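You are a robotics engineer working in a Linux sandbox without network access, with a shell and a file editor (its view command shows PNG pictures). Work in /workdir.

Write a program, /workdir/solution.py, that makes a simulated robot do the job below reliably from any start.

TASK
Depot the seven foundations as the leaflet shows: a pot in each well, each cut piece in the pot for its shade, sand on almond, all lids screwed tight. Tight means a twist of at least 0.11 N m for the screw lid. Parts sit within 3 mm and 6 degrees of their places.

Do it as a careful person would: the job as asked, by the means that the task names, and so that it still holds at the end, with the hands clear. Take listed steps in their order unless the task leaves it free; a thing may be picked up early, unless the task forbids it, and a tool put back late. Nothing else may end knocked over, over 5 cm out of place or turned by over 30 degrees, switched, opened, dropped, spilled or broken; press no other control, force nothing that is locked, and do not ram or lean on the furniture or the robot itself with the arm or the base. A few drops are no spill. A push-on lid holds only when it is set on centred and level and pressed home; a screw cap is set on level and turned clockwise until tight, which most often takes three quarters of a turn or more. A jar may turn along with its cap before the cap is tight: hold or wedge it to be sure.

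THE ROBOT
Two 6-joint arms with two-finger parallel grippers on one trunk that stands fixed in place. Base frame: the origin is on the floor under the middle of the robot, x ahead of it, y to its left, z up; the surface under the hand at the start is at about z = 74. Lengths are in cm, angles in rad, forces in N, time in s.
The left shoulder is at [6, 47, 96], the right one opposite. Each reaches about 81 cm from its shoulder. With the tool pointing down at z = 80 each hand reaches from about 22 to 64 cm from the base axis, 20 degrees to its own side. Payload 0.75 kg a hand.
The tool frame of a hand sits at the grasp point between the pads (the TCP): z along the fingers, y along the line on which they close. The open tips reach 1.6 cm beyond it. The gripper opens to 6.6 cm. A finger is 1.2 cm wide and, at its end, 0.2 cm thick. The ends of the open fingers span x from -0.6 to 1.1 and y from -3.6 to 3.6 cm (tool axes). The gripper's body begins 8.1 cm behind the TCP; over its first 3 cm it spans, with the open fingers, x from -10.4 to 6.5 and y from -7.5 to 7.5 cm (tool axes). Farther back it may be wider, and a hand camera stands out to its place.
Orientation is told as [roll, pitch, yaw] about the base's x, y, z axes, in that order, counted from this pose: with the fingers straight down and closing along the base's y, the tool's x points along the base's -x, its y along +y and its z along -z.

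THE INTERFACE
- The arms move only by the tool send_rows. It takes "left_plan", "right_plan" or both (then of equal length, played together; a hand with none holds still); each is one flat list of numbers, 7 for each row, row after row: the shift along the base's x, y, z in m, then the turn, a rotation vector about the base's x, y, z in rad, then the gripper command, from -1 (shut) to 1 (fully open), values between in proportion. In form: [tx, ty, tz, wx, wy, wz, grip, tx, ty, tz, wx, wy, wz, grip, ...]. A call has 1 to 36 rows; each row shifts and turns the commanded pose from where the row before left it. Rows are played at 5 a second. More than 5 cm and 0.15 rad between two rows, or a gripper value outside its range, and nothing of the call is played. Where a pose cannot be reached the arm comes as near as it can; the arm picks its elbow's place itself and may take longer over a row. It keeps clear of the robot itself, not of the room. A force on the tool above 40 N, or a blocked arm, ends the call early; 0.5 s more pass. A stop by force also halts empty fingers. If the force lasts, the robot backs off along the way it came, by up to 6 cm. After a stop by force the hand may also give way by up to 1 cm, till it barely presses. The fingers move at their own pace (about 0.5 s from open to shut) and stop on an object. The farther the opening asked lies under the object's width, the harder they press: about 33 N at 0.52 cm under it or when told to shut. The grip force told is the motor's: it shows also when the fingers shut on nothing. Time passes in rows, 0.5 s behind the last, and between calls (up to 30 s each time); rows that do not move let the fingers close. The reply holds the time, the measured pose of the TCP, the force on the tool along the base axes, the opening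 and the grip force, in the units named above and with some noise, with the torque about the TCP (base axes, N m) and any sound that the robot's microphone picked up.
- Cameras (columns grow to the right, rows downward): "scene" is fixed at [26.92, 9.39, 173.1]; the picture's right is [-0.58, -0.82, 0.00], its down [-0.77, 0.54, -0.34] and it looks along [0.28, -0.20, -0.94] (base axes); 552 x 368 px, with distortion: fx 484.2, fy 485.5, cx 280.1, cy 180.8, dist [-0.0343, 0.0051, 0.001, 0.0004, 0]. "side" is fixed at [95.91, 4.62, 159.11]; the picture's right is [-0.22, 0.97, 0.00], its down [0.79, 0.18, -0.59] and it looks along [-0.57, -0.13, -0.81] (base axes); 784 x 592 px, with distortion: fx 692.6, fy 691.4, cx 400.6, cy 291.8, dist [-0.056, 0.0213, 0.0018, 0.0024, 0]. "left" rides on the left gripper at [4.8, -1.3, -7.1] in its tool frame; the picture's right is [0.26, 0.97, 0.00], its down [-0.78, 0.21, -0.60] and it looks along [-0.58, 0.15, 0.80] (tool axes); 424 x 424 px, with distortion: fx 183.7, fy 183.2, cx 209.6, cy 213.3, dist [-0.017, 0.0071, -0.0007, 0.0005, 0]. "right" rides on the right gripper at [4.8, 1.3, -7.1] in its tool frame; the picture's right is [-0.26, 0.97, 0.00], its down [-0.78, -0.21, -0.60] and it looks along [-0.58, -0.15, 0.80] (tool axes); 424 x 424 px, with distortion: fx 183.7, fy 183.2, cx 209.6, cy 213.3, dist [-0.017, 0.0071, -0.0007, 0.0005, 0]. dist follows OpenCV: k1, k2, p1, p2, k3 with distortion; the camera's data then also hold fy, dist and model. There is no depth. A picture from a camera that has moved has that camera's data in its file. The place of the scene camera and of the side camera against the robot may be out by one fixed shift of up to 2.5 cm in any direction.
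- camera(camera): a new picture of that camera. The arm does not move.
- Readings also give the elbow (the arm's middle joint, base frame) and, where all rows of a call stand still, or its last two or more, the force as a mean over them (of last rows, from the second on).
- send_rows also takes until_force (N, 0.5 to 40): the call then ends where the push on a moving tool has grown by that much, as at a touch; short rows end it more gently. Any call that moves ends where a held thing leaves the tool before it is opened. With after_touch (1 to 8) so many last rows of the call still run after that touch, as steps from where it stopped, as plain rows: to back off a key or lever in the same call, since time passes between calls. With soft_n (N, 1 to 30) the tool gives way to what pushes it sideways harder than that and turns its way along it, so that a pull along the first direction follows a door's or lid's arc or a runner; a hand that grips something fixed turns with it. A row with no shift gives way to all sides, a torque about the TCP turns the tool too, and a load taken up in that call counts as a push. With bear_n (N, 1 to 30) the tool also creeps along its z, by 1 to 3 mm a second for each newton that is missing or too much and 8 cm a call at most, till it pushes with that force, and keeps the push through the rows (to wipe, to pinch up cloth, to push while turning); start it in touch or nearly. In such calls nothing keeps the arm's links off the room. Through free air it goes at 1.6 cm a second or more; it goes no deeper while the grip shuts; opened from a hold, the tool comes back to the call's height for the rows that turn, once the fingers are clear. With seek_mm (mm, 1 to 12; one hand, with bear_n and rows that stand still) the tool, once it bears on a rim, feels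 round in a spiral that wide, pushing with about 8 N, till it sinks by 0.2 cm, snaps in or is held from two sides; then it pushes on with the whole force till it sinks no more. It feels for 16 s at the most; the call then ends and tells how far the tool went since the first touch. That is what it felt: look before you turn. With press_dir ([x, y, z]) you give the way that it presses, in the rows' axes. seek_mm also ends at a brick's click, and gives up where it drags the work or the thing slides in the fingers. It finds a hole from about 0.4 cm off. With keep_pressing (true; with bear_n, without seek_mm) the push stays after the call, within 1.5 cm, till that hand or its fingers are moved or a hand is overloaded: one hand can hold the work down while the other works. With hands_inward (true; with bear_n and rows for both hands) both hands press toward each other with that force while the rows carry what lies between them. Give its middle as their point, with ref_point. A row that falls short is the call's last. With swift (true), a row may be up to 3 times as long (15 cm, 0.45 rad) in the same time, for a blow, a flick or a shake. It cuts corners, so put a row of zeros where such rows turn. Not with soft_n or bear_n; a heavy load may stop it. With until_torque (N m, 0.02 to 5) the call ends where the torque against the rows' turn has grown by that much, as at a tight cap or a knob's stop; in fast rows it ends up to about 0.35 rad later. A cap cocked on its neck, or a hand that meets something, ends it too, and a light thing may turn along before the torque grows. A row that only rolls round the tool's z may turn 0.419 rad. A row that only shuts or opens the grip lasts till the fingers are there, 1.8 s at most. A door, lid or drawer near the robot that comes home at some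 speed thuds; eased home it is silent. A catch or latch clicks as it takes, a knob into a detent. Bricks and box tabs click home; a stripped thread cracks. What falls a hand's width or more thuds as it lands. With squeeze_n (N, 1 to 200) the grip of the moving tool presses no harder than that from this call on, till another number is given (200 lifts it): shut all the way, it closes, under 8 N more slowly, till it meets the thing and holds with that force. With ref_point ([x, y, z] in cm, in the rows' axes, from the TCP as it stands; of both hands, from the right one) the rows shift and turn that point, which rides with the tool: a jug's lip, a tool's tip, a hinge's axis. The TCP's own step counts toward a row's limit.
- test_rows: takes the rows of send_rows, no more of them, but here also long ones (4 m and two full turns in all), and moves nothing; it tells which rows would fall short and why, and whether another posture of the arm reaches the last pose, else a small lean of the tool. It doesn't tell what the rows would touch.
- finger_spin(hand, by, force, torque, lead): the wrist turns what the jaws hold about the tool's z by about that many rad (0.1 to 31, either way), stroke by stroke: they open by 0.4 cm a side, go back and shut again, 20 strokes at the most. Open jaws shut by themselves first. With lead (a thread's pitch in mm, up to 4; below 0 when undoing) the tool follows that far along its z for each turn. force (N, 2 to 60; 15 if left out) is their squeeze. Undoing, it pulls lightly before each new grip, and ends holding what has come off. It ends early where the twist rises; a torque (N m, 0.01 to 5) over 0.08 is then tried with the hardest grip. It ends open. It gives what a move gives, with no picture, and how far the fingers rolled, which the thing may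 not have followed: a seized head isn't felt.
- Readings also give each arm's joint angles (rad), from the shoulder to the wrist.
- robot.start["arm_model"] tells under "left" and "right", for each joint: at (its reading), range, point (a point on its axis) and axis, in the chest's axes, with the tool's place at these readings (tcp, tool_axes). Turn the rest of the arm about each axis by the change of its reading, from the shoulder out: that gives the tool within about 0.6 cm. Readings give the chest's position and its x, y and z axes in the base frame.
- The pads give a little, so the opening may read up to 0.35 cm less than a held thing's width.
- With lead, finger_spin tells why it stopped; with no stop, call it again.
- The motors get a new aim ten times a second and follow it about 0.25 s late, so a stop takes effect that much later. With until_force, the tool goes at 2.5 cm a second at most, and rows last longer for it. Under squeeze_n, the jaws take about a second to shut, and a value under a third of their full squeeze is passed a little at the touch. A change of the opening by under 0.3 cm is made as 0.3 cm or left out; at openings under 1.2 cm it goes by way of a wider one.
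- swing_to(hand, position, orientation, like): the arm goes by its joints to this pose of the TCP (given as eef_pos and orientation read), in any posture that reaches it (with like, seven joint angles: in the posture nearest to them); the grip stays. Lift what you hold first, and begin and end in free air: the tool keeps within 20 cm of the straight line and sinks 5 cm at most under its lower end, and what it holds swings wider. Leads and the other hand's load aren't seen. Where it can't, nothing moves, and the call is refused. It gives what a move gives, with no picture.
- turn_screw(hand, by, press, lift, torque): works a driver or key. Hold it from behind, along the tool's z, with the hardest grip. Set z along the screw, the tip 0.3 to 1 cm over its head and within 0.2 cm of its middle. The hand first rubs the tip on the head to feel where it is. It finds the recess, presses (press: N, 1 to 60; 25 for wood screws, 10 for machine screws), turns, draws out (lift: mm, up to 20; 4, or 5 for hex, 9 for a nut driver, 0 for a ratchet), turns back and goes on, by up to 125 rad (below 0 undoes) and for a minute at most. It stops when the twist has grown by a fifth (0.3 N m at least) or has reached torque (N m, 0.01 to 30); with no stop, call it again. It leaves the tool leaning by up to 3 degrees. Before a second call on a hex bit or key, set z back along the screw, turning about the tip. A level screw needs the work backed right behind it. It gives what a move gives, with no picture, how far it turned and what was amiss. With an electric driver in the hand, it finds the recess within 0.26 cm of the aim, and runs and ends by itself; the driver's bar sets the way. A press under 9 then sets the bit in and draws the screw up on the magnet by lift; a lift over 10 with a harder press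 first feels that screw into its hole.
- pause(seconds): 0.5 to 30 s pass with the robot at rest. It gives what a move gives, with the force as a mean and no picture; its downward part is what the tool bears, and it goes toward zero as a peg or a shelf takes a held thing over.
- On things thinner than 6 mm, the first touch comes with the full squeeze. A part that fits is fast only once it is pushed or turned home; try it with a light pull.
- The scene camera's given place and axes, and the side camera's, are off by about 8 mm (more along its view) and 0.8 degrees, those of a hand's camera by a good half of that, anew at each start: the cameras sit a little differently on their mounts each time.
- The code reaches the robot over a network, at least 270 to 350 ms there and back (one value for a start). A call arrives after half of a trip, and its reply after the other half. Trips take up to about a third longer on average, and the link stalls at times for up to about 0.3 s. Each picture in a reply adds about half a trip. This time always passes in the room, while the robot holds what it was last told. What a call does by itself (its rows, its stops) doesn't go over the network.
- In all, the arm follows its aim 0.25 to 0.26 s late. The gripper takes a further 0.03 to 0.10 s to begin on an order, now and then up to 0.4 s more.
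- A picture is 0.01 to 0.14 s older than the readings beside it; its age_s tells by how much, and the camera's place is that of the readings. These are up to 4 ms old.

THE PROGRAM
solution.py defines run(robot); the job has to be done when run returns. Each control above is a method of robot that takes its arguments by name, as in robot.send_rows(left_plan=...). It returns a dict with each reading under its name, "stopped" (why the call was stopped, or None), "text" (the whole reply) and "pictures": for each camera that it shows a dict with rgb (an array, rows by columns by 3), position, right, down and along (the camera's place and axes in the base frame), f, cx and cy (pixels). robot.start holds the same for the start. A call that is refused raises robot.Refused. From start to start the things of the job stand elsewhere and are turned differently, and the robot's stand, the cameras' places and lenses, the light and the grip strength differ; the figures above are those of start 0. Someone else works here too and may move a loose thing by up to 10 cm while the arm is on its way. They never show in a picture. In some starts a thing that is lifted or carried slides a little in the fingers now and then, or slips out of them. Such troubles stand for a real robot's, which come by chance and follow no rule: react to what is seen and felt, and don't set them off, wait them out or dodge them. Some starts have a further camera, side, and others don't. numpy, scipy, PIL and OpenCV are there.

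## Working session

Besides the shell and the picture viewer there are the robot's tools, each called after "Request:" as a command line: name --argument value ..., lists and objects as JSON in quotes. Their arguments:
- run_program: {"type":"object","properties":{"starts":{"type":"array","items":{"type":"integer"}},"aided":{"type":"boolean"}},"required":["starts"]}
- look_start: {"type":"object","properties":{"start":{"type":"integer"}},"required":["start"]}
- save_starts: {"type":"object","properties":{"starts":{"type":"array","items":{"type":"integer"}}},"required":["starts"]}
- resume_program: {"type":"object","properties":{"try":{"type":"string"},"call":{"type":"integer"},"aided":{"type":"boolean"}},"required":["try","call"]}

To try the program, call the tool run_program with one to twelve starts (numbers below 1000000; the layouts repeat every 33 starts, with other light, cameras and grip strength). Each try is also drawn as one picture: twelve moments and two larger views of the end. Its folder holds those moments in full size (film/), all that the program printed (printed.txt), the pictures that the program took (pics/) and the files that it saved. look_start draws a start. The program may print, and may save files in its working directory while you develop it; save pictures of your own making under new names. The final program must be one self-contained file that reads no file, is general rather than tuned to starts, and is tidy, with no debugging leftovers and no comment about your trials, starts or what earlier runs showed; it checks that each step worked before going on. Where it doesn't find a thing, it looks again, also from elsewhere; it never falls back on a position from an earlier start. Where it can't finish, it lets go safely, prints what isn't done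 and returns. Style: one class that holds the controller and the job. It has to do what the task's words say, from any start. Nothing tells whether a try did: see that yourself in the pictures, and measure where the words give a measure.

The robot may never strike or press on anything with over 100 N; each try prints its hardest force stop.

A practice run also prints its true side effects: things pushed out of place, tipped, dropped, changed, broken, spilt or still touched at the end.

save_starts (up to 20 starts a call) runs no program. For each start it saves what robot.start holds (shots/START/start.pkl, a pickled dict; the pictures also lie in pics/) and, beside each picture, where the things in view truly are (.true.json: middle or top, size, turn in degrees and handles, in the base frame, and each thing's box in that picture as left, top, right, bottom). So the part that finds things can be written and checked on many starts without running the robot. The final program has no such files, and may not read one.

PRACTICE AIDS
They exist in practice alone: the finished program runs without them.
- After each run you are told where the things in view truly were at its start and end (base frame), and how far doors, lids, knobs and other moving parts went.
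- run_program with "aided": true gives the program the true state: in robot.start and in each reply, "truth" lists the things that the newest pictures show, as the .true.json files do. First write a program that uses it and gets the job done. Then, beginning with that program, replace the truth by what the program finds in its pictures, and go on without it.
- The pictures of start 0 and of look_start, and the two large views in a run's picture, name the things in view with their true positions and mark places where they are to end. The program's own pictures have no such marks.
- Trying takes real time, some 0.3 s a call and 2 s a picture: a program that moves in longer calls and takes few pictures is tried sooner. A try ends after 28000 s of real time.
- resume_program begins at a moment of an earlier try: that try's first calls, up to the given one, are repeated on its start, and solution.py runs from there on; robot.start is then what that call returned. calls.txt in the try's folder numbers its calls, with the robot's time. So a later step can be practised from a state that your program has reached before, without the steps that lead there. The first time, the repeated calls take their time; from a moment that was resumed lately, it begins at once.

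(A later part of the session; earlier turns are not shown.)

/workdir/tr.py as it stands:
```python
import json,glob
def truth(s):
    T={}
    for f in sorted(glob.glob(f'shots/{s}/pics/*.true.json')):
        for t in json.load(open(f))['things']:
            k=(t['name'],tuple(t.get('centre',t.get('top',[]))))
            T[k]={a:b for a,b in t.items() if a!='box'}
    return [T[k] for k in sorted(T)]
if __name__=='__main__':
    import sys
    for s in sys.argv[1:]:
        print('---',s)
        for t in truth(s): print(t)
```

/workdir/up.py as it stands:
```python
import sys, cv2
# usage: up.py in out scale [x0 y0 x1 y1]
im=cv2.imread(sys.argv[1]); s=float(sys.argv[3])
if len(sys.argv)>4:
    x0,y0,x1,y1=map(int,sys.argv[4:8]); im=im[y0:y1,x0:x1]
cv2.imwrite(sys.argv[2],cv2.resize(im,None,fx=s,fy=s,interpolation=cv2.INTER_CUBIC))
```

View /workdir/v/a.png

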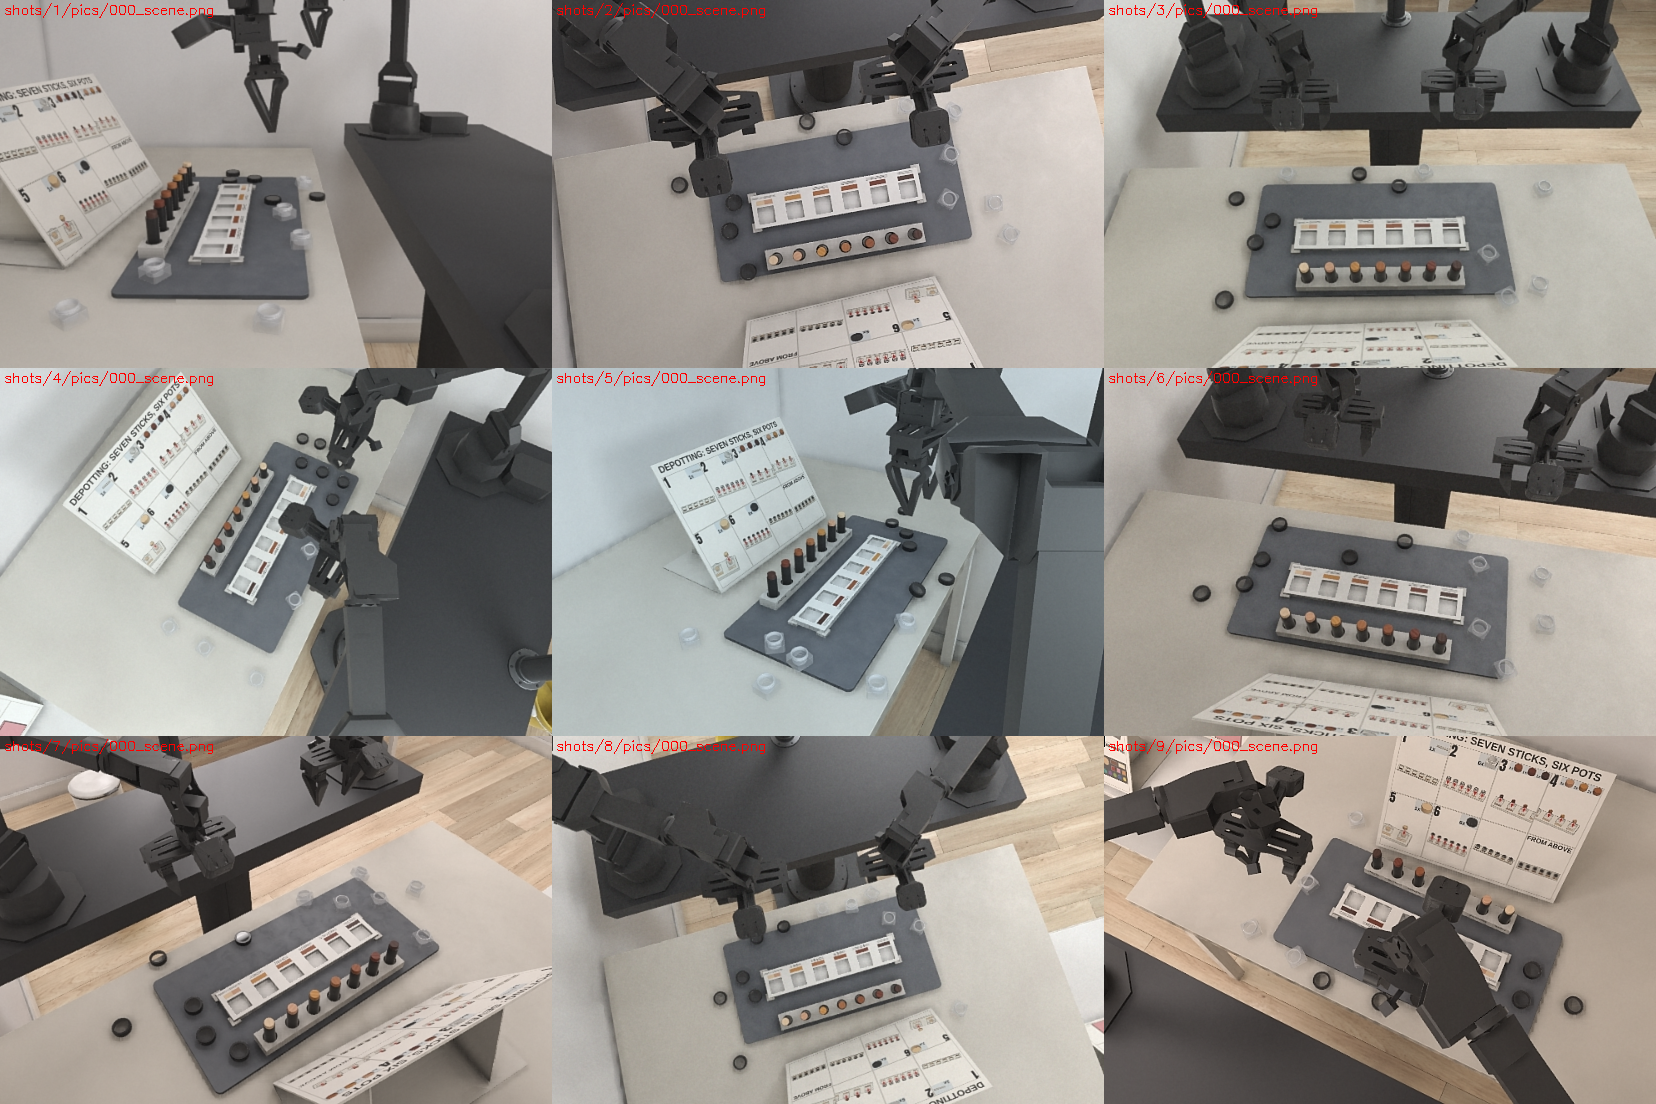

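View /workdir/v/b.png

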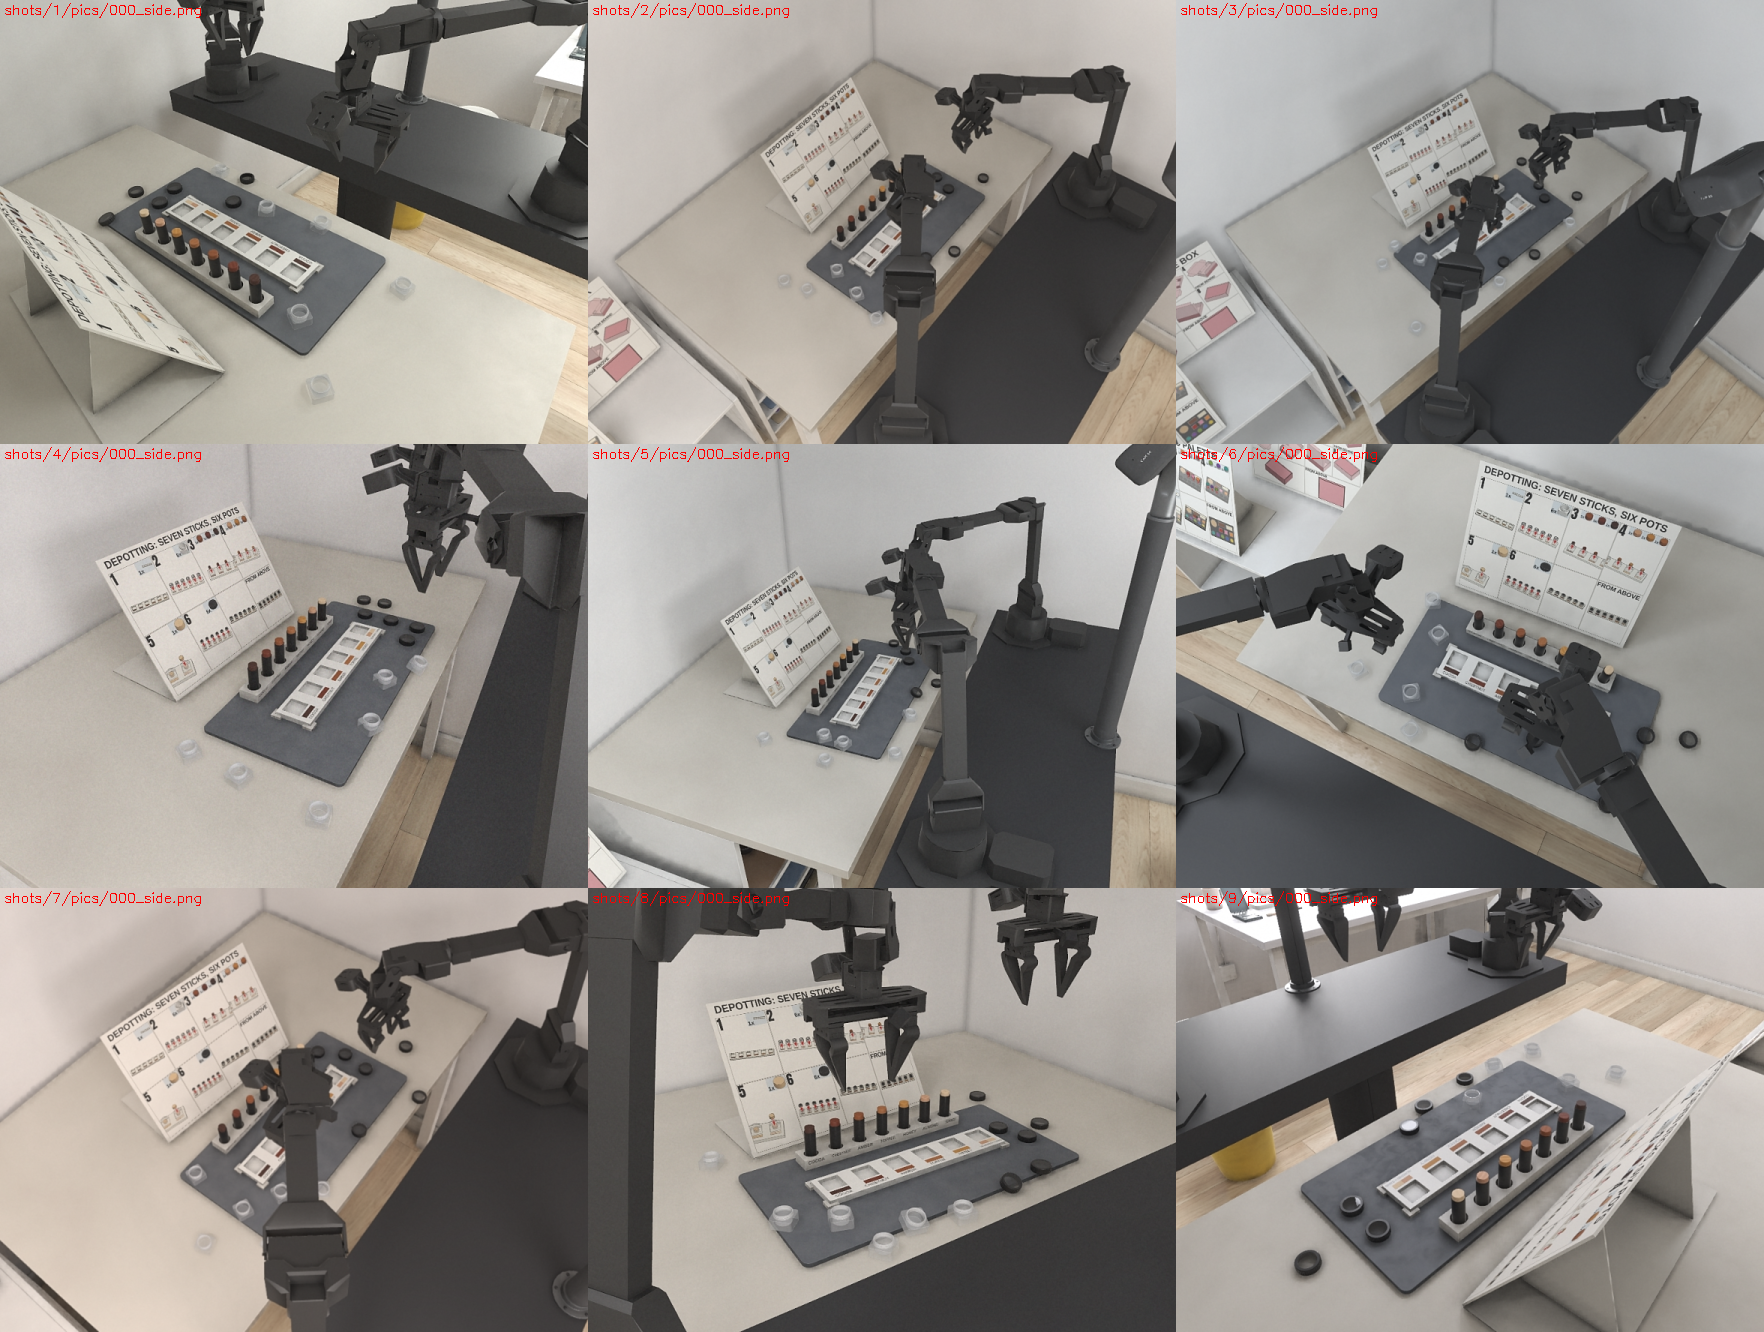

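```bash
cd /workdir; cat > summ.py <<'E'
from tr import truth
import pickle,numpy as np
for s in range(33):
    T=truth(s)
    st=pickle.load(open(f'shots/{s}/start.pkl','rb'))
    pc=[t for t in T if 'cut' in t['name']]
    pc.sort(key=lambda t:-t['centre'][1])
    print(s,'cams',list(st['pictures']),'n',len(T),'pieces',pc[0]['centre'],pc[-1]['centre'],''.join(t['name'][4:6]+' ' for t in pc), 'chest',st['chest position'])
    print('   pots',[(t['centre'][0],t['centre'][1],t['tilt']) for t in T if 'pot' in t['name']])
    print('   lids',[(t['centre'][0],t['centre'][1],t['tilt']) for t in T if 'lid' in t['name']], [t['name'] for t in T if not any(k in t['name'] for k in ('pot','lid','cut'))])
E
python3 summ.py
```

```text
0 cams ['scene', 'right', 'left', 'side'] n 16 pieces [57.6, 4.5, 81.6] [57.6, -25.5, 81.5] co ch am to ho al sa  chest [-0.01, -0.01, 95.99]
   pots [(31.7, -2.0, 17), (35.1, -8.8, 0), (42.5, 12.4, 0), (50.1, 22.6, 0), (51.0, 13.2, 0), (62.9, 23.1, 0)]
   lids [(36.5, -35.5, 0), (43.2, -34.8, 0), (50.0, -34.8, 0)] []
1 cams ['scene', 'right', 'left', 'side'] n 16 pieces [57.6, 9.5, 81.6] [57.6, -20.5, 81.5] co ch am to ho al sa  chest [-0.0, -0.01, 96.01]
   pots [(31.2, -26.2, 14), (33.3, 6.4, 0), (36.1, -6.5, 0), (38.3, 28.5, 0), (55.5, 17.5, 0), (64.1, 27.9, 0)]
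   lids [(43.2, -29.8, 0), (49.1, -28.1, 0), (60.0, -33.1, 19)] []
2 cams ['scene', 'right', 'left', 'side'] n 16 pieces [57.6, 9.5, 81.6] [57.6, -20.5, 81.5] co ch am to ho al sa  chest [-0.01, 0.01, 96.0]
   pots [(29.4, 13.6, 0), (32.6, 23.6, 15), (42.0, 20.9, 0), (51.5, 18.5, 0), (54.1, 28.4, 0), (61.3, 30.4, 0)]
   lids [(44.0, -27.9, 0), (50.0, -29.8, 0), (59.4, -27.2, 0)] []
3 cams ['scene', 'right', 'left', 'side'] n 16 pieces [57.6, 9.5, 81.6] [57.6, -20.5, 81.5] co ch am to ho al sa  chest [0.01, -0.01, 95.98]
   pots [(29.7, 5.4, 0), (30.2, -27.8, 0), (35.0, 33.7, 0), (52.5, 17.6, 0), (59.4, 27.2, 0), (62.0, 20.1, 15)]
   lids [(36.6, -39.3, 0), (43.2, -29.8, 0), (48.7, -32.8, 0)] []
4 cams ['scene', 'right', 'left', 'side'] n 16 pieces [57.6, 9.5, 81.6] [57.6, -20.5, 81.5] co ch am to ho al sa  chest [0.02, 0.01, 96.0]
   pots [(31.8, -14.4, 18), (33.6, 29.2, 0), (33.8, 7.9, 0), (36.2, -6.0, 0), (48.4, 28.6, 0), (59.0, 28.2, 0)]
   lids [(43.2, -29.8, 0), (50.0, -29.8, 0), (53.6, -38.1, 0)] []
5 cams ['scene', 'right', 'left', 'side'] n 16 pieces [57.6, 4.5, 81.6] [57.6, -25.5, 81.5] co ch am to ho al sa  chest [0.0, -0.02, 96.0]
   pots [(29.4, 14.8, 0), (30.8, -2.0, 11), (43.7, 16.2, 0), (45.6, 23.5, 0), (49.8, 15.2, 0), (65.0, 21.5, 0)]
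   lids [(43.2, -34.8, 0), (48.7, -38.3, 0), (49.0, -48.2, 0)] []
6 cams ['scene', 'right', 'left', 'side'] n 16 pieces [57.6, 9.5, 81.6] [57.6, -20.5, 81.5] co ch am to ho al sa  chest [-0.01, 0.01, 95.98]
   pots [(29.6, 12.0, 0), (36.8, 29.4, 0), (36.9, 15.9, 0), (48.1, 30.1, 0), (51.9, 16.9, 0), (59.3, 22.3, 0)]
   lids [(43.1, -31.4, 0), (49.8, -33.1, 0), (53.2, -41.8, 0)] []
7 cams ['scene', 'right', 'left', 'side'] n 16 pieces [57.6, 9.5, 81.6] [57.6, -20.5, 81.5] co ch am to ho al sa  chest [0.01, 0.02, 96.02]
   pots [(32.1, 6.5, 18), (33.4, 23.0, 26), (38.8, 12.4, 0), (42.9, 20.5, 0), (44.7, 31.1, 0), (57.1, 20.1, 0)]
   lids [(43.0, -28.8, 0), (50.0, -29.8, 0), (56.3, -26.3, 0)] []
8 cams ['scene', 'right', 'left', 'side'] n 16 pieces [57.6, 9.5, 81.6] [57.6, -20.5, 81.5] co ch am to ho al sa  chest [0.01, -0.0, 95.99]
   pots [(30.3, 11.4, 0), (30.7, -3.3, 0), (32.1, 4.8, 22), (38.6, 13.8, 0), (43.1, 21.1, 0), (67.4, 24.8, 0)]
   lids [(43.2, -29.8, 0), (49.0, -27.6, 0), (64.8, -35.9, 0)] []
9 cams ['scene', 'right', 'left', 'side'] n 16 pieces [57.6, 9.5, 81.6] [57.6, -20.5, 81.5] co ch am to ho al sa  chest [-0.0, -0.0, 96.0]
   pots [(31.2, 15.5, 13), (32.6, 27.2, 0), (37.1, 3.0, 0), (47.1, 21.3, 0), (51.9, 32.3, 0), (67.2, 19.6, 0)]
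   lids [(43.2, -29.8, 0), (46.9, -40.0, 0), (50.0, -29.8, 0)] []
10 cams ['scene', 'right', 'left', 'side'] n 16 pieces [57.6, 9.5, 81.6] [57.6, -20.5, 81.5] co ch am to ho al sa  chest [-0.0, 0.01, 96.01]
   pots [(31.5, 4.9, 14), (35.3, -4.2, 0), (38.9, 19.6, 0), (39.6, 28.5, 0), (51.2, 30.0, 0), (60.5, 24.7, 15)]
   lids [(43.2, -29.8, 0), (50.7, -31.4, 0), (59.0, -27.6, 0)] []
11 cams ['scene', 'right', 'left', 'side'] n 16 pieces [57.6, 9.5, 81.6] [57.6, -20.5, 81.5] co ch am to ho al sa  chest [-0.01, -0.0, 96.0]
   pots [(28.7, 12.7, 0), (30.2, -21.1, 0), (30.4, 18.3, 0), (42.3, 31.9, 0), (43.2, 24.1, 14), (55.4, 19.6, 0)]
   lids [(43.2, -28.0, 0), (50.0, -29.8, 0), (58.6, -38.9, 0)] []
12 cams ['scene', 'right', 'left', 'side'] n 16 pieces [57.6, 4.5, 81.6] [57.6, -25.5, 81.5] co ch am to ho al sa  chest [0.02, -0.0, 95.98]
   pots [(35.5, 4.7, 0), (36.4, -8.1, 0), (36.4, 13.1, 0), (42.5, 27.1, 0), (48.0, 13.7, 0), (60.0, 23.8, 0)]
   lids [(29.5, -23.2, 0), (43.2, -34.8, 0), (50.0, -34.8, 0)] []
13 cams ['scene', 'right', 'left', 'side'] n 16 pieces [57.6, 9.5, 81.6] [57.6, -20.5, 81.5] co ch am to ho al sa  chest [0.01, -0.0, 96.0]
   pots [(29.7, 8.3, 0), (30.3, 15.5, 0), (33.2, -5.9, 0), (33.2, 29.9, 0), (43.3, 19.6, 0), (46.4, 33.8, 0)]
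   lids [(35.0, -34.3, 18), (43.2, -29.8, 0), (50.0, -29.8, 0)] []
14 cams ['scene', 'right', 'left', 'side'] n 16 pieces [57.6, 9.5, 81.6] [57.6, -20.5, 81.5] co ch am to ho al sa  chest [-0.01, 0.0, 96.0]
   pots [(29.3, 21.1, 0), (35.8, 9.7, 0), (43.7, 34.7, 0), (44.1, 27.5, 0), (52.8, 30.4, 0), (62.3, 29.1, 0)]
   lids [(43.2, -29.8, 0), (49.3, -31.5, 0), (51.4, -39.6, 0)] []
15 cams ['scene', 'right', 'left', 'side'] n 16 pieces [57.6, 4.5, 81.6] [57.6, -25.5, 81.5] co ch am to ho al sa  chest [0.0, -0.01, 96.01]
   pots [(28.7, -6.4, 0), (33.3, -27.4, 0), (36.4, 0.2, 0), (38.0, 8.8, 0), (38.9, 24.4, 0), (64.0, 21.9, 0)]
   lids [(43.2, -34.8, 0), (48.7, -44.2, 0), (50.0, -34.8, 0)] []
16 cams ['scene', 'right', 'left', 'side'] n 16 pieces [57.6, 4.5, 81.6] [57.6, -25.5, 81.5] co ch am to ho al sa  chest [0.0, -0.01, 95.99]
   pots [(31.6, 6.3, 15), (38.1, -9.2, 0), (38.2, -18.3, 0), (43.1, 14.8, 0), (44.9, 23.0, 0), (57.2, 18.4, 21)]
   lids [(44.2, -37.3, 0), (50.0, -34.8, 0), (68.7, -42.2, 0)] []
17 cams ['scene', 'right', 'left', 'side'] n 16 pieces [57.6, 9.5, 81.6] [57.6, -20.5, 81.5] co ch am to ho al sa  chest [0.0, 0.0, 96.0]
   pots [(30.6, -9.9, 14), (32.1, 10.5, 22), (37.1, 22.9, 21), (44.6, 21.3, 0), (54.9, 27.3, 0), (56.8, 18.8, 0)]
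   lids [(44.8, -29.1, 0), (50.0, -29.8, 0), (56.7, -25.9, 0)] []
18 cams ['scene', 'right', 'left', 'side'] n 16 pieces [57.6, 9.5, 81.6] [57.6, -20.5, 81.5] co ch am to ho al sa  chest [-0.0, -0.0, 95.99]
   pots [(31.5, 9.5, 15), (32.1, 22.3, 27), (37.9, -9.7, 0), (47.8, 29.5, 0), (57.4, 17.7, 0), (64.7, 26.6, 0)]
   lids [(32.1, -20.6, 20), (43.2, -29.8, 0), (50.0, -29.8, 0)] []
19 cams ['scene', 'right', 'left', 'side'] n 16 pieces [57.6, 9.5, 81.6] [57.6, -20.5, 81.5] co ch am to ho al sa  chest [0.01, -0.01, 95.99]
   pots [(30.0, 17.7, 0), (34.2, -3.7, 0), (36.3, 30.4, 0), (48.7, 20.7, 0), (58.5, 31.6, 0), (71.9, 25.2, 0)]
   lids [(38.1, -15.6, 0), (43.2, -29.8, 0), (50.0, -29.8, 0)] []
20 cams ['scene', 'right', 'left', 'side'] n 16 pieces [57.6, 9.5, 81.6] [57.6, -20.5, 81.5] co ch am to ho al sa  chest [-0.0, -0.0, 96.0]
   pots [(30.4, -4.4, 0), (34.7, 13.8, 0), (41.6, 32.6, 0), (50.8, 29.2, 0), (51.9, 23.6, 17), (65.4, 27.9, 0)]
   lids [(43.1, -31.9, 0), (50.0, -29.8, 0), (57.2, -42.6, 0)] []
21 cams ['scene', 'right', 'left', 'side'] n 16 pieces [57.6, -0.5, 81.6] [57.6, -30.5, 81.5] co ch am to ho al sa  chest [0.02, 0.01, 96.01]
   pots [(37.6, -14.2, 0), (38.8, 0.4, 0), (38.8, 16.5, 0), (53.2, 18.5, 0), (53.3, 8.8, 0), (64.3, 15.7, 0)]
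   lids [(43.2, -39.8, 0), (43.7, -50.2, 0), (50.0, -39.8, 0)] []
22 cams ['scene', 'right', 'left', 'side'] n 16 pieces [62.6, -0.5, 81.6] [62.6, -30.5, 81.5] co ch am to ho al sa  chest [-0.01, -0.01, 96.0]
   pots [(35.8, 2.8, 11), (38.1, -19.0, 0), (42.5, -4.3, 0), (46.1, 20.5, 0), (60.3, 7.2, 0), (67.1, 10.4, 17)]
   lids [(48.2, -39.8, 0), (53.9, -38.4, 0), (66.2, -47.5, 0)] []
23 cams ['scene', 'right', 'left', 'side'] n 16 pieces [57.6, 9.5, 81.6] [57.6, -20.5, 81.5] co ch am to ho al sa  chest [-0.01, -0.01, 96.0]
   pots [(30.4, -8.6, 0), (33.3, -0.8, 0), (37.3, 9.9, 0), (43.1, 31.4, 0), (51.7, 29.0, 0), (58.6, 29.8, 0)]
   lids [(43.2, -29.8, 0), (50.0, -29.8, 0), (59.9, -33.8, 17)] []
24 cams ['scene', 'right', 'left', 'side'] n 16 pieces [57.6, 9.5, 81.6] [57.6, -20.5, 81.5] co ch am to ho al sa  chest [0.0, 0.0, 96.01]
   pots [(30.7, -6.9, 11), (31.0, 18.4, 12), (33.4, 27.3, 0), (37.3, -7.2, 0), (41.7, 27.6, 0), (59.9, 16.2, 0)]
   lids [(43.2, -29.8, 0), (47.0, -40.0, 0), (50.0, -29.8, 0)] []
25 cams ['scene', 'right', 'left', 'side'] n 16 pieces [57.6, 4.5, 81.6] [57.6, -25.5, 81.5] co ch am to ho al sa  chest [0.01, 0.02, 96.0]
   pots [(30.8, -4.7, 12), (36.6, 21.5, 0), (38.1, -3.5, 0), (41.7, 12.4, 0), (55.2, 25.0, 0), (62.7, 22.9, 0)]
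   lids [(33.8, -43.0, 0), (43.2, -34.8, 0), (50.0, -34.8, 0)] []
26 cams ['scene', 'right', 'left', 'side'] n 16 pieces [57.6, 9.5, 81.6] [57.6, -20.5, 81.5] co ch am to ho al sa  chest [0.0, -0.0, 96.0]
   pots [(29.8, -29.9, 0), (33.7, 6.0, 0), (33.8, 30.8, 0), (46.2, 28.4, 0), (46.4, 17.0, 0), (53.1, 27.5, 0)]
   lids [(43.2, -29.8, 0), (49.1, -37.2, 0), (50.0, -29.8, 0)] []
27 cams ['scene', 'right', 'left', 'side'] n 16 pieces [57.6, 9.5, 81.6] [57.6, -20.5, 81.5] co ch am to ho al sa  chest [0.01, -0.02, 95.99]
   pots [(29.5, 15.6, 0), (33.4, -8.1, 0), (43.2, 24.0, 16), (49.1, 29.0, 0), (49.4, 17.0, 0), (65.2, 25.9, 0)]
   lids [(43.2, -29.8, 0), (50.0, -29.8, 0), (57.5, -32.8, 0)] []
28 cams ['scene', 'right', 'left', 'side'] n 16 pieces [57.6, 4.5, 81.6] [57.6, -25.5, 81.5] co ch am to ho al sa  chest [-0.02, -0.01, 96.01]
   pots [(30.1, 12.0, 0), (30.6, -6.2, 11), (32.1, 18.6, 18), (37.5, -9.8, 0), (41.6, 23.4, 0), (61.6, 18.0, 21)]
   lids [(38.8, -43.7, 0), (43.2, -34.8, 0), (50.0, -33.6, 0)] []
29 cams ['scene', 'right', 'left', 'side'] n 16 pieces [52.6, 9.5, 81.6] [52.6, -20.5, 81.5] co ch am to ho al sa  chest [0.0, 0.01, 96.0]
   pots [(27.4, -5.5, 23), (29.6, 6.9, 0), (30.4, 29.8, 0), (32.6, 16.5, 0), (43.3, 31.5, 0), (59.8, 30.2, 0)]
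   lids [(33.8, -40.8, 0), (38.2, -29.8, 0), (43.8, -32.1, 0)] []
30 cams ['scene', 'right', 'left', 'side'] n 16 pieces [57.6, 9.5, 81.6] [57.6, -20.5, 81.5] co ch am to ho al sa  chest [0.0, -0.0, 96.01]
   pots [(30.1, 7.5, 0), (31.2, 1.3, 14), (35.2, 18.8, 0), (36.7, -8.4, 0), (49.4, 23.6, 15), (66.1, 26.9, 0)]
   lids [(43.1, -41.5, 0), (43.2, -29.8, 0), (50.0, -29.8, 0)] []
31 cams ['scene', 'right', 'left', 'side'] n 16 pieces [57.6, 9.5, 81.6] [57.6, -20.5, 81.5] co ch am to ho al sa  chest [0.01, 0.01, 96.02]
   pots [(28.9, 9.3, 0), (29.4, -18.9, 0), (33.9, 28.4, 0), (35.3, -7.0, 0), (47.6, 20.7, 0), (54.9, 27.2, 0)]
   lids [(37.7, -22.9, 0), (43.2, -29.8, 0), (50.0, -29.8, 0)] []
32 cams ['scene', 'right', 'left', 'side'] n 16 pieces [57.6, -0.5, 81.6] [57.6, -30.5, 81.5] co ch am to ho al sa  chest [-0.01, -0.0, 95.99]
   pots [(29.9, -14.4, 0), (30.9, -30.9, 0), (38.1, 22.1, 0), (38.2, -24.3, 0), (49.5, 19.0, 0), (56.4, 18.6, 0)]
   lids [(43.2, -39.8, 0), (49.9, -43.2, 0), (66.0, -40.4, 0)] []
```

Request:
look_start --start 9

```text
time_s: 0.0
left_eef_pos: [37.44, 18.38, 100.87]
left_orientation: [0.008, 0.012, -0.004]
left_ft_force: [-0.3, 0.2, 0.0]
left_moment: [0.02, 0.04, -0.01]
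left_gripper_width: 6.6
left_grip_force: 0.0
left_joint angles: [0.738, 0.243, 0.0, 1.424, 0.002, 1.492, 0.735]
left_elbow: [15.6, 38.29, 123.71]
right_eef_pos: [26.78, -10.73, 107.61]
right_orientation: [-0.014, 0.007, 0.004]
right_ft_force: [0.0, -0.5, -0.7]
right_moment: [-0.02, 0.01, 0.0]
right_gripper_width: 6.6
right_grip_force: 0.0
right_joint angles: [1.051, 0.218, 0.0, 1.232, 0.0, 1.707, 1.045]
right_elbow: [12.1, -36.29, 123.98]
chest position: [-0.0, -0.0, 96.0]
chest axes: [[1.0, 0.0, 0.0], [0.0, 1.0, 0.0], [0.0, 0.0, 1.0]]
pictures: runs/003_start9/pics/000_scene.png, runs/003_start9/pics/000_right.png, runs/003_start9/pics/000_left.png, runs/003_start9/pics/000_side.png
```

View /workdir/runs/003_start9/pics/000_side.png

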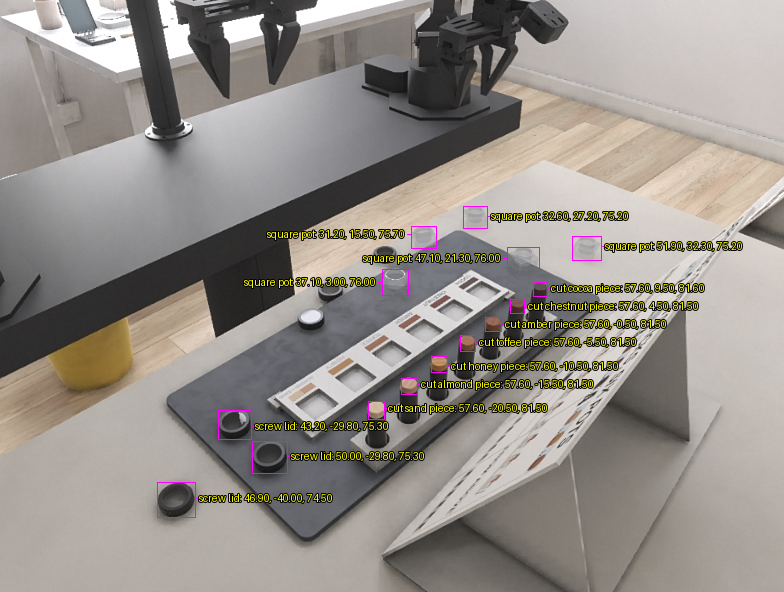

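```bash
cd /workdir; python3 up.py shots/9/pics/000_side.png v/b.png 3.5 120 190 620 560; python3 up.py shots/8/pics/000_side.png v/c.png 3 170 230 690 520
```

```text
(no output)
```

View /workdir/v/b.png

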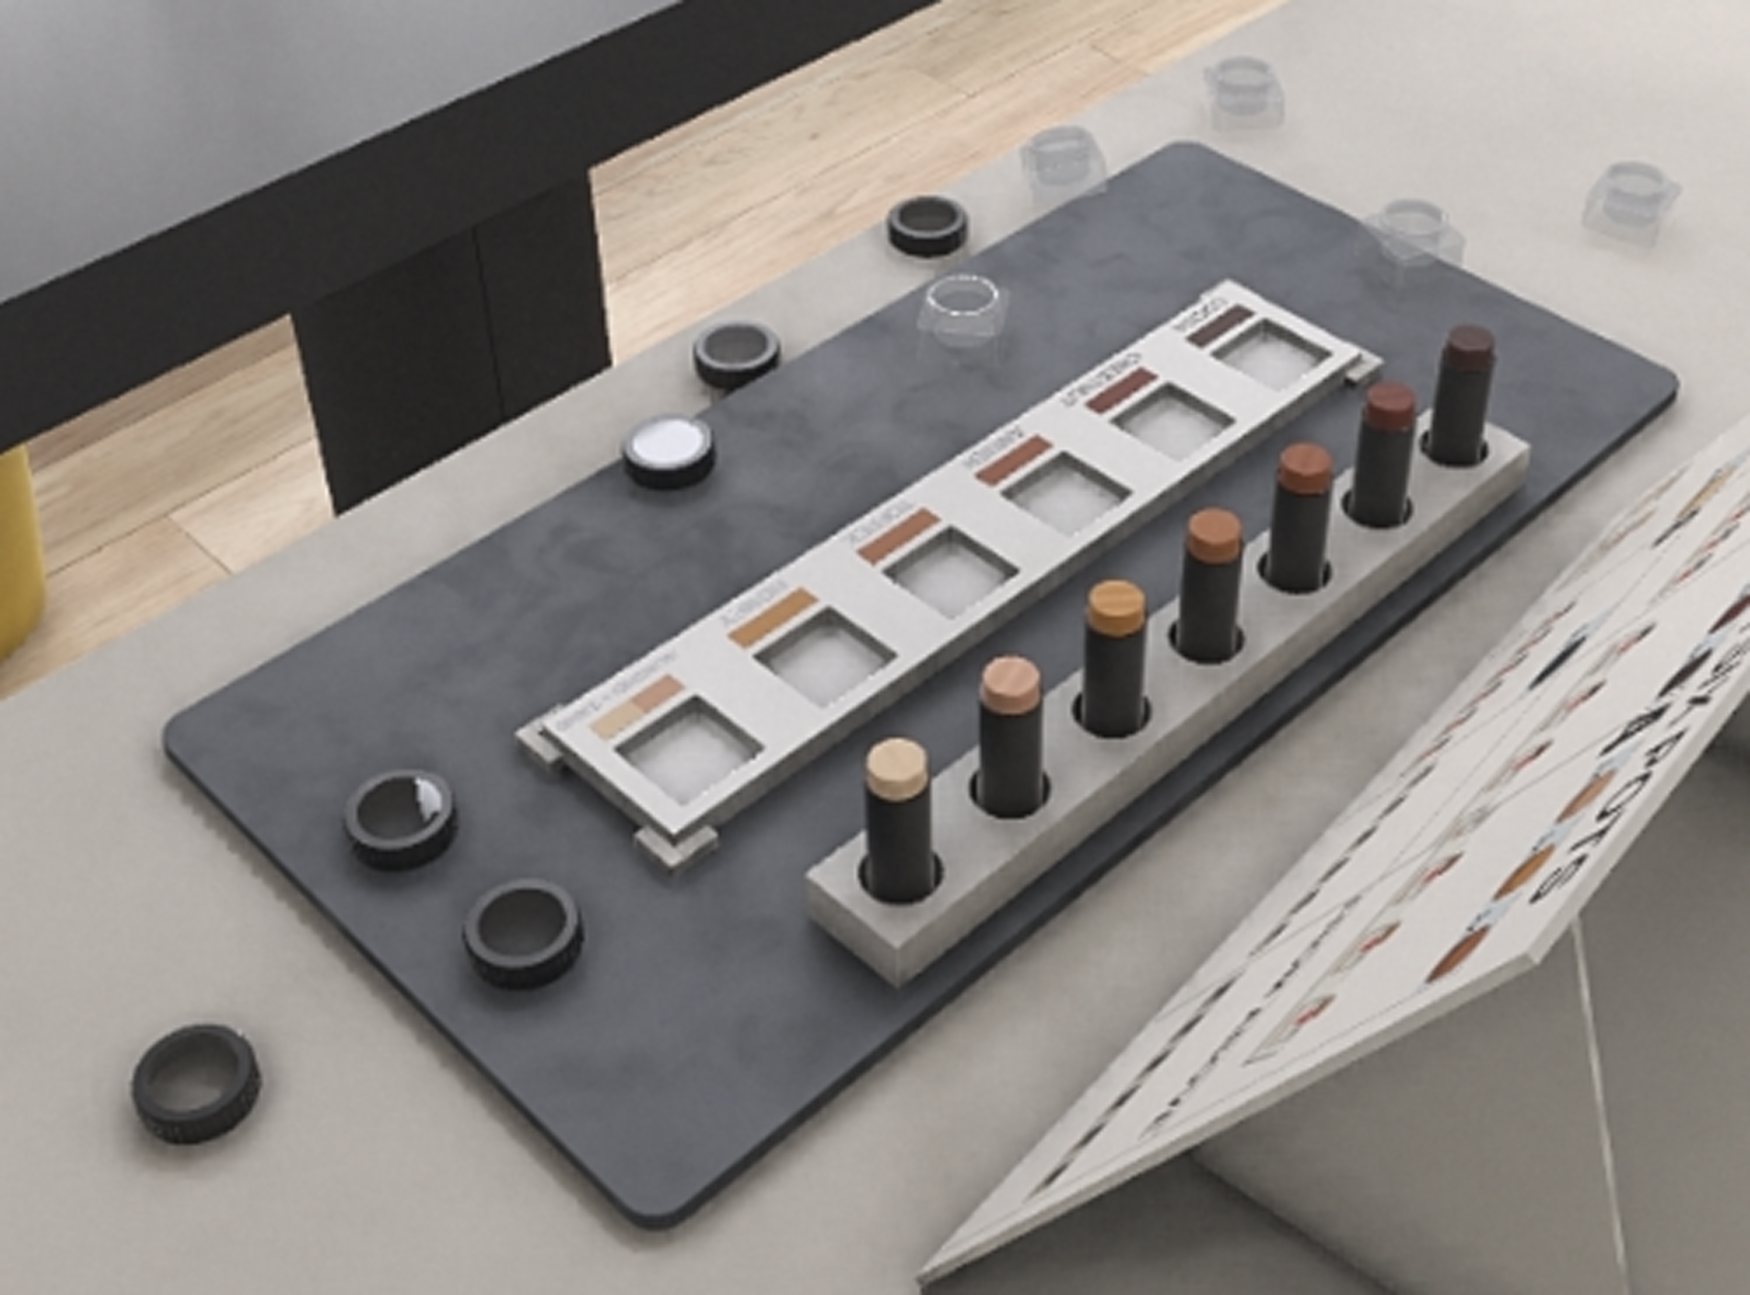

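View /workdir/v/c.png

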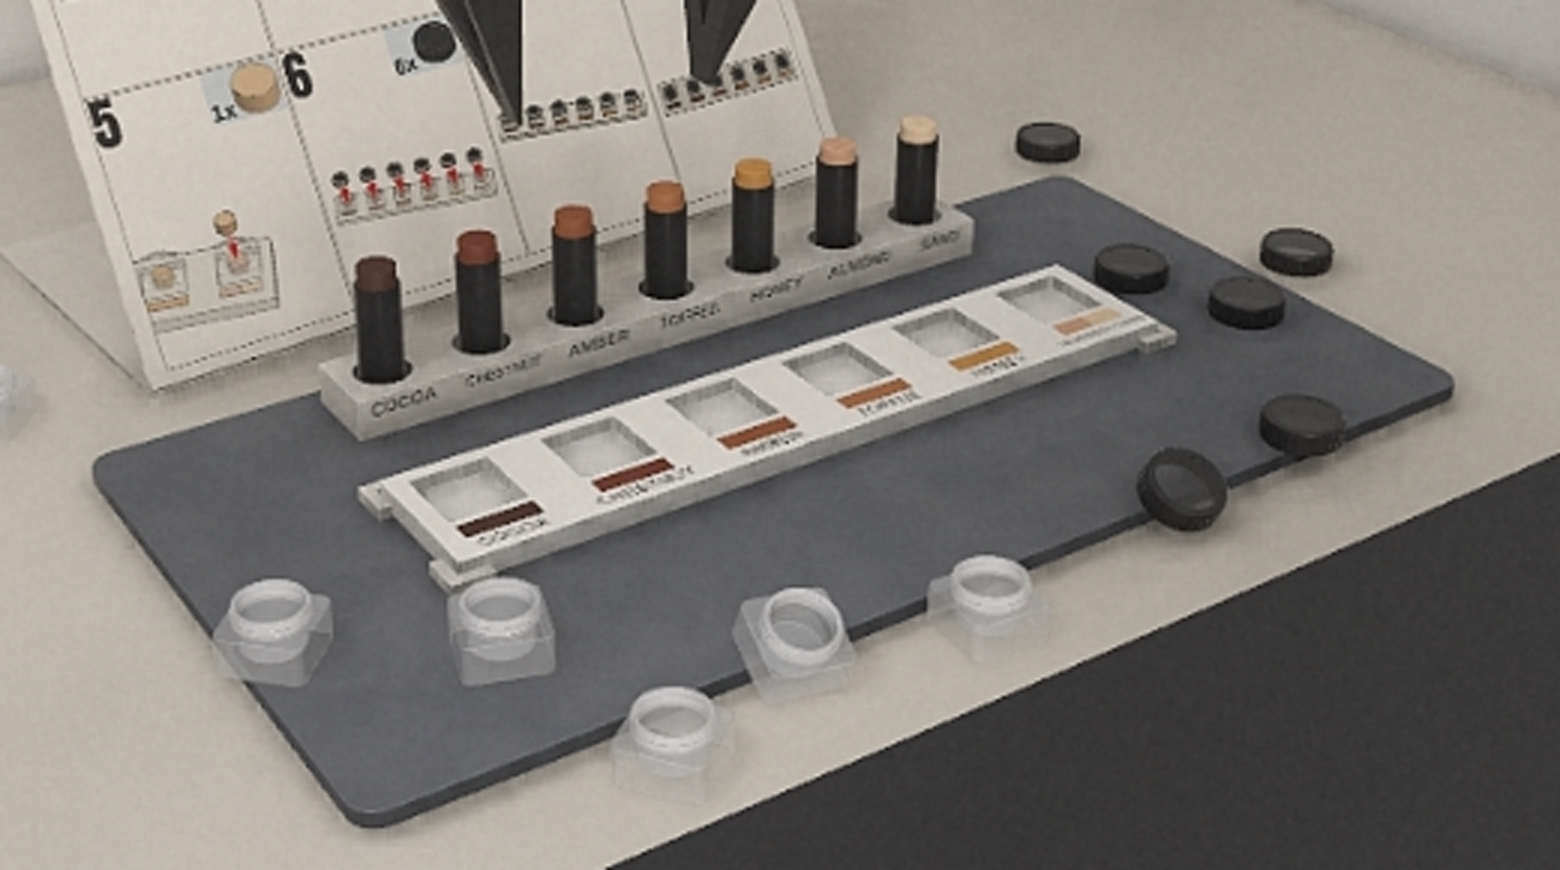

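```bash
cd /workdir; cat > solution.py <<'E'
import numpy as np, pickle, time, os, sys
from scipy.spatial.transform import Rotation as Rot
R0=np.diag([-1.,1,-1])
def pose(r,h):
    return np.array(r[h+'_eef_pos']), Rot.from_euler('xyz',r[h+'_orientation']).as_matrix()@R0
def tool(yaw,lean):
    return Rot.from_euler('z',yaw,degrees=True).as_matrix()@Rot.from_euler('y',-lean,degrees=True).as_matrix()@R0
class C:
    def __init__(s,robot):
        s.robot=robot; s.r=robot.start; s.cmd={h:pose(s.r,h) for h in('left','right')}; s.g={'left':1.,'right':1.}; s.log=[]
    def go(s,h,p,R,g=None,step=3.0,hold=2,**kw):
        p0,Ra=s.cmd[h]; d=np.array(p,float)-p0; w=Rot.from_matrix(R@Ra.T).as_rotvec()
        n=max(1,int(np.ceil(max(np.linalg.norm(d)/step,np.linalg.norm(w)/0.14))))
        if g is not None: s.g[h]=g
        rows=(list(d/100/n)+list(w/n)+[s.g[h]])*n+([0.]*6+[s.g[h]])*hold
        t=time.time()
        s.r=s.robot.send_rows(**{h+'_plan':[float(x) for x in rows]},**kw)
        s.cmd[h]=(np.array(p,float),R)
        pm,Rm=pose(s.r,h)
        print('go',h,np.round(p,2),'err',np.round(pm-p,2),np.round(np.degrees(Rot.from_matrix(Rm@R.T).as_rotvec()),2),'F',s.r[h+'_ft_force'],'t',s.r['time_s'],s.r['stopped'],list(s.r.get('pictures',{})),'real',round(time.time()-t,2))
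        s.log.append(('go',h,p,R,s.r))
    def look(s,c):
        t=time.time()
        s.r=s.robot.camera(camera=c); s.log.append(('cam',c,s.r)); print('cam',c,s.r['time_s'],round(time.time()-t,2))
def run(robot):
    print(os.getcwd(),os.listdir('.'))
    c=C(robot)
    c.go('right',[30,-30,100],tool(0,0))
    print(c.r['text'])
    c.go('left',[42,13,88],tool(0,0)); c.look('left')
    print(c.r['text']); print(c.r.keys())
    c.go('left',[42.5,12.4,81],tool(16,0)); c.look('left')
    c.go('left',[42.5,12.4,81],tool(16,0)); 
    c.go('left',[42.7,12.4,81],tool(16,0)); 
    c.go('left',[42.9,12.4,81],tool(16,0)); 
    c.go('left',[42.7,12.4,81],tool(16,0)); 
    c.go('left',[42.5,12.4,81],tool(16,0)); 
    c.go('left',[42.5,12.4,79],tool(16,0)); c.look('left')
    c.go('left',[42.5,12.4,86],tool(16,0))
    c.go('left',[50,22.6,81],tool(-23,0)); c.look('left')
    c.go('left',[50,22.6,86],tool(-23,0))
    c.go('left',[45,4,84],tool(0,0)); c.look('left')
    c.go('left',[45,4,80],tool(0,0)); c.look('left')
    c.go('left',[45,4,80],tool(0,0),g=-1,hold=5); c.look('left')
    c.go('left',[45,-1,82],tool(-45,20),g=0); c.look('left')
    c.go('left',[55,6,87],tool(-40,30),g=0); c.look('left'); c.look('side')
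    c.go('left',[35,25,100],tool(0,0),g=1)
    c.go('right',[43,-35,82],tool(0,0)); c.look('right')
    c.go('right',[43,-35,88],tool(0,0))
    c.go('right',[45,-19,82],tool(0,0)); c.look('right')
    c.go('right',[45,-19,90],tool(90,0)); c.look('right')
    c.go('right',[45,-19,90],tool(180,0)); c.look('right'); c.look('side')
    pickle.dump(c.log,open('log.pkl','wb'))
E
```

```text
(no output)
```

Request:
run_program --starts '[0]' --aided true

```text
start 0: the program crashed; ended at 5 s after 3 calls; force stops 0; side effects: none; picture: runs/004_start0/film.png
truly, at the start (base frame, cm): square pot middle [50.1, 22.6, 75.2], turned 67.0 degrees; square pot middle [35.1, -8.8, 76.0], turned -148.0 degrees; square pot middle [62.9, 23.1, 75.2], turned -46.0 degrees; square pot middle [42.5, 12.4, 76.0], turned 16.0 degrees; square pot middle [51.0, 13.2, 76.0], turned 163.0 degrees; square pot middle [31.7, -2.0, 75.7], turned -167.0 degrees; cut cocoa piece middle [57.6, 4.5, 81.6], turned -90.0 degrees; cut chestnut piece middle [57.6, -0.5, 81.5], turned -90.0 degrees; cut amber piece middle [57.6, -5.5, 81.5], turned -90.0 degrees; cut toffee piece middle [57.6, -10.5, 81.5], turned -90.0 degrees; cut honey piece middle [57.6, -15.5, 81.5], turned -90.0 degrees; cut almond piece middle [57.6, -20.5, 81.5], turned -90.0 degrees; cut sand piece middle [57.6, -25.5, 81.5], turned -90.0 degrees; screw lid middle [36.5, -35.5, 75.3], turned -96.0 degrees; screw lid middle [50.0, -34.8, 75.3], turned -90.0 degrees; screw lid middle [43.2, -34.8, 75.3], turned -90.0 degrees
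truly, at the end (base frame, cm): square pot middle [50.1, 22.6, 75.2], turned 67.0 degrees; square pot middle [35.1, -8.8, 76.0], turned -148.0 degrees; square pot middle [62.9, 23.1, 75.2], turned -46.0 degrees; square pot middle [42.5, 12.4, 76.0], turned 16.0 degrees; square pot middle [51.0, 13.2, 76.0], turned 163.0 degrees; square pot middle [31.7, -2.0, 75.7], turned -167.0 degrees; cut cocoa piece middle [57.6, 4.5, 81.6], turned -90.0 degrees; cut chestnut piece middle [57.6, -0.5, 81.5], turned -90.0 degrees; cut amber piece middle [57.6, -5.5, 81.5], turned -90.0 degrees; cut toffee piece middle [57.6, -10.5, 81.5], turned -90.0 degrees; cut honey piece middle [57.6, -15.5, 81.5], turned -90.0 degrees; cut almond piece middle [57.6, -20.5, 81.5], turned -90.0 degrees; cut sand piece middle [57.6, -25.5, 81.5], turned -90.0 degrees; screw lid middle [36.5, -35.5, 75.3], turned -96.0 degrees; screw lid middle [50.0, -34.8, 75.3], turned -90.0 degrees; screw lid middle [43.2, -34.8, 75.3], turned -90.0 degrees
/workdir/runs/004_start0 ['.link', 'solution.py', 'printed.txt', 'pics']
go right [ 30 -30 100] err [0.27 0.03 0.26] [ 0.11 -0.11  0.11] F [4.7, 3.4, 0.7] t 2.1 None [] real 0.8
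time_s: 2.1
left_eef_pos: [34.51, 6.94, 98.58]
left_orientation: [0.014, 0.01, -0.003]
left_ft_force: [-1.2, 0.6, -1.3]
left_mean force: [-0.88, 1.31, -0.8]
left_moment: [-0.12, -0.12, 0.0]
left_gripper_width: 6.6
left_grip_force: 0.1
left_joint angles: [0.951, 0.497, 0.0, 1.105, 0.002, 1.557, 0.948]
left_elbow: [17.31, 31.09, 119.49]
right_eef_pos: [30.27, -29.97, 100.26]
right_orientation: [0.002, -0.002, 0.002]
right_ft_force: [4.7, 3.4, 0.7]
right_mean force: [4.81, 3.17, 0.86]
right_moment: [0.09, -0.02, -0.03]
right_gripper_width: 6.6
right_grip_force: 0.1
right_joint angles: [0.613, -0.187, 0.0, 1.97, 0.0, 1.356, 0.609]
right_elbow: [6.19, -46.79, 126.6]
right joints allow a turn about the tool's z of: [2.443, -3.665]
chest position: [-0.01, -0.01, 95.99]
chest axes: [[1.0, 0.0, 0.0], [0.0, 1.0, 0.0], [0.0, 0.0, 1.0]]
go left [42 13 88] err [-0.07  0.09  0.64] [-0.57 -0.23  0.29] F [0.2, 0.3, 1.7] t 4.3 None [] real 0.83
Traceback (most recent call last):
  File "solution.py", line 30, in run
    c.go('left',[42,13,88],tool(0,0)); c.look('left')
                                       ~~~~~~^^^^^^^^
  File "solution.py", line 24, in look
    s.r=s.robot.camera(camera=c); s.log.append(('cam',c,s.r)); print('cam',c,s.r['time_s'],round(time.time()-t,2))
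                                                                             ~~~^^^^^^^^^^
KeyError: 'time_s'
```

```bash
cd /workdir; python3 - <<'E'
s=open('solution.py').read()
s=s.replace("s.r=s.robot.camera(camera=c); s.log.append(('cam',c,s.r)); print('cam',c,s.r['time_s'],round(time.time()-t,2))","s.p=s.robot.camera(camera=c); s.log.append(('cam',c,s.p,s.r)); print('cam',c,round(time.time()-t,2))")
s=s.replace("    print(c.r['text'])\n","").replace("print(c.r['text']); print(c.r.keys())","print(c.p['text']); print(c.p.keys())")
open('solution.py','w').write(s)
E
```

```text
(no output)
```

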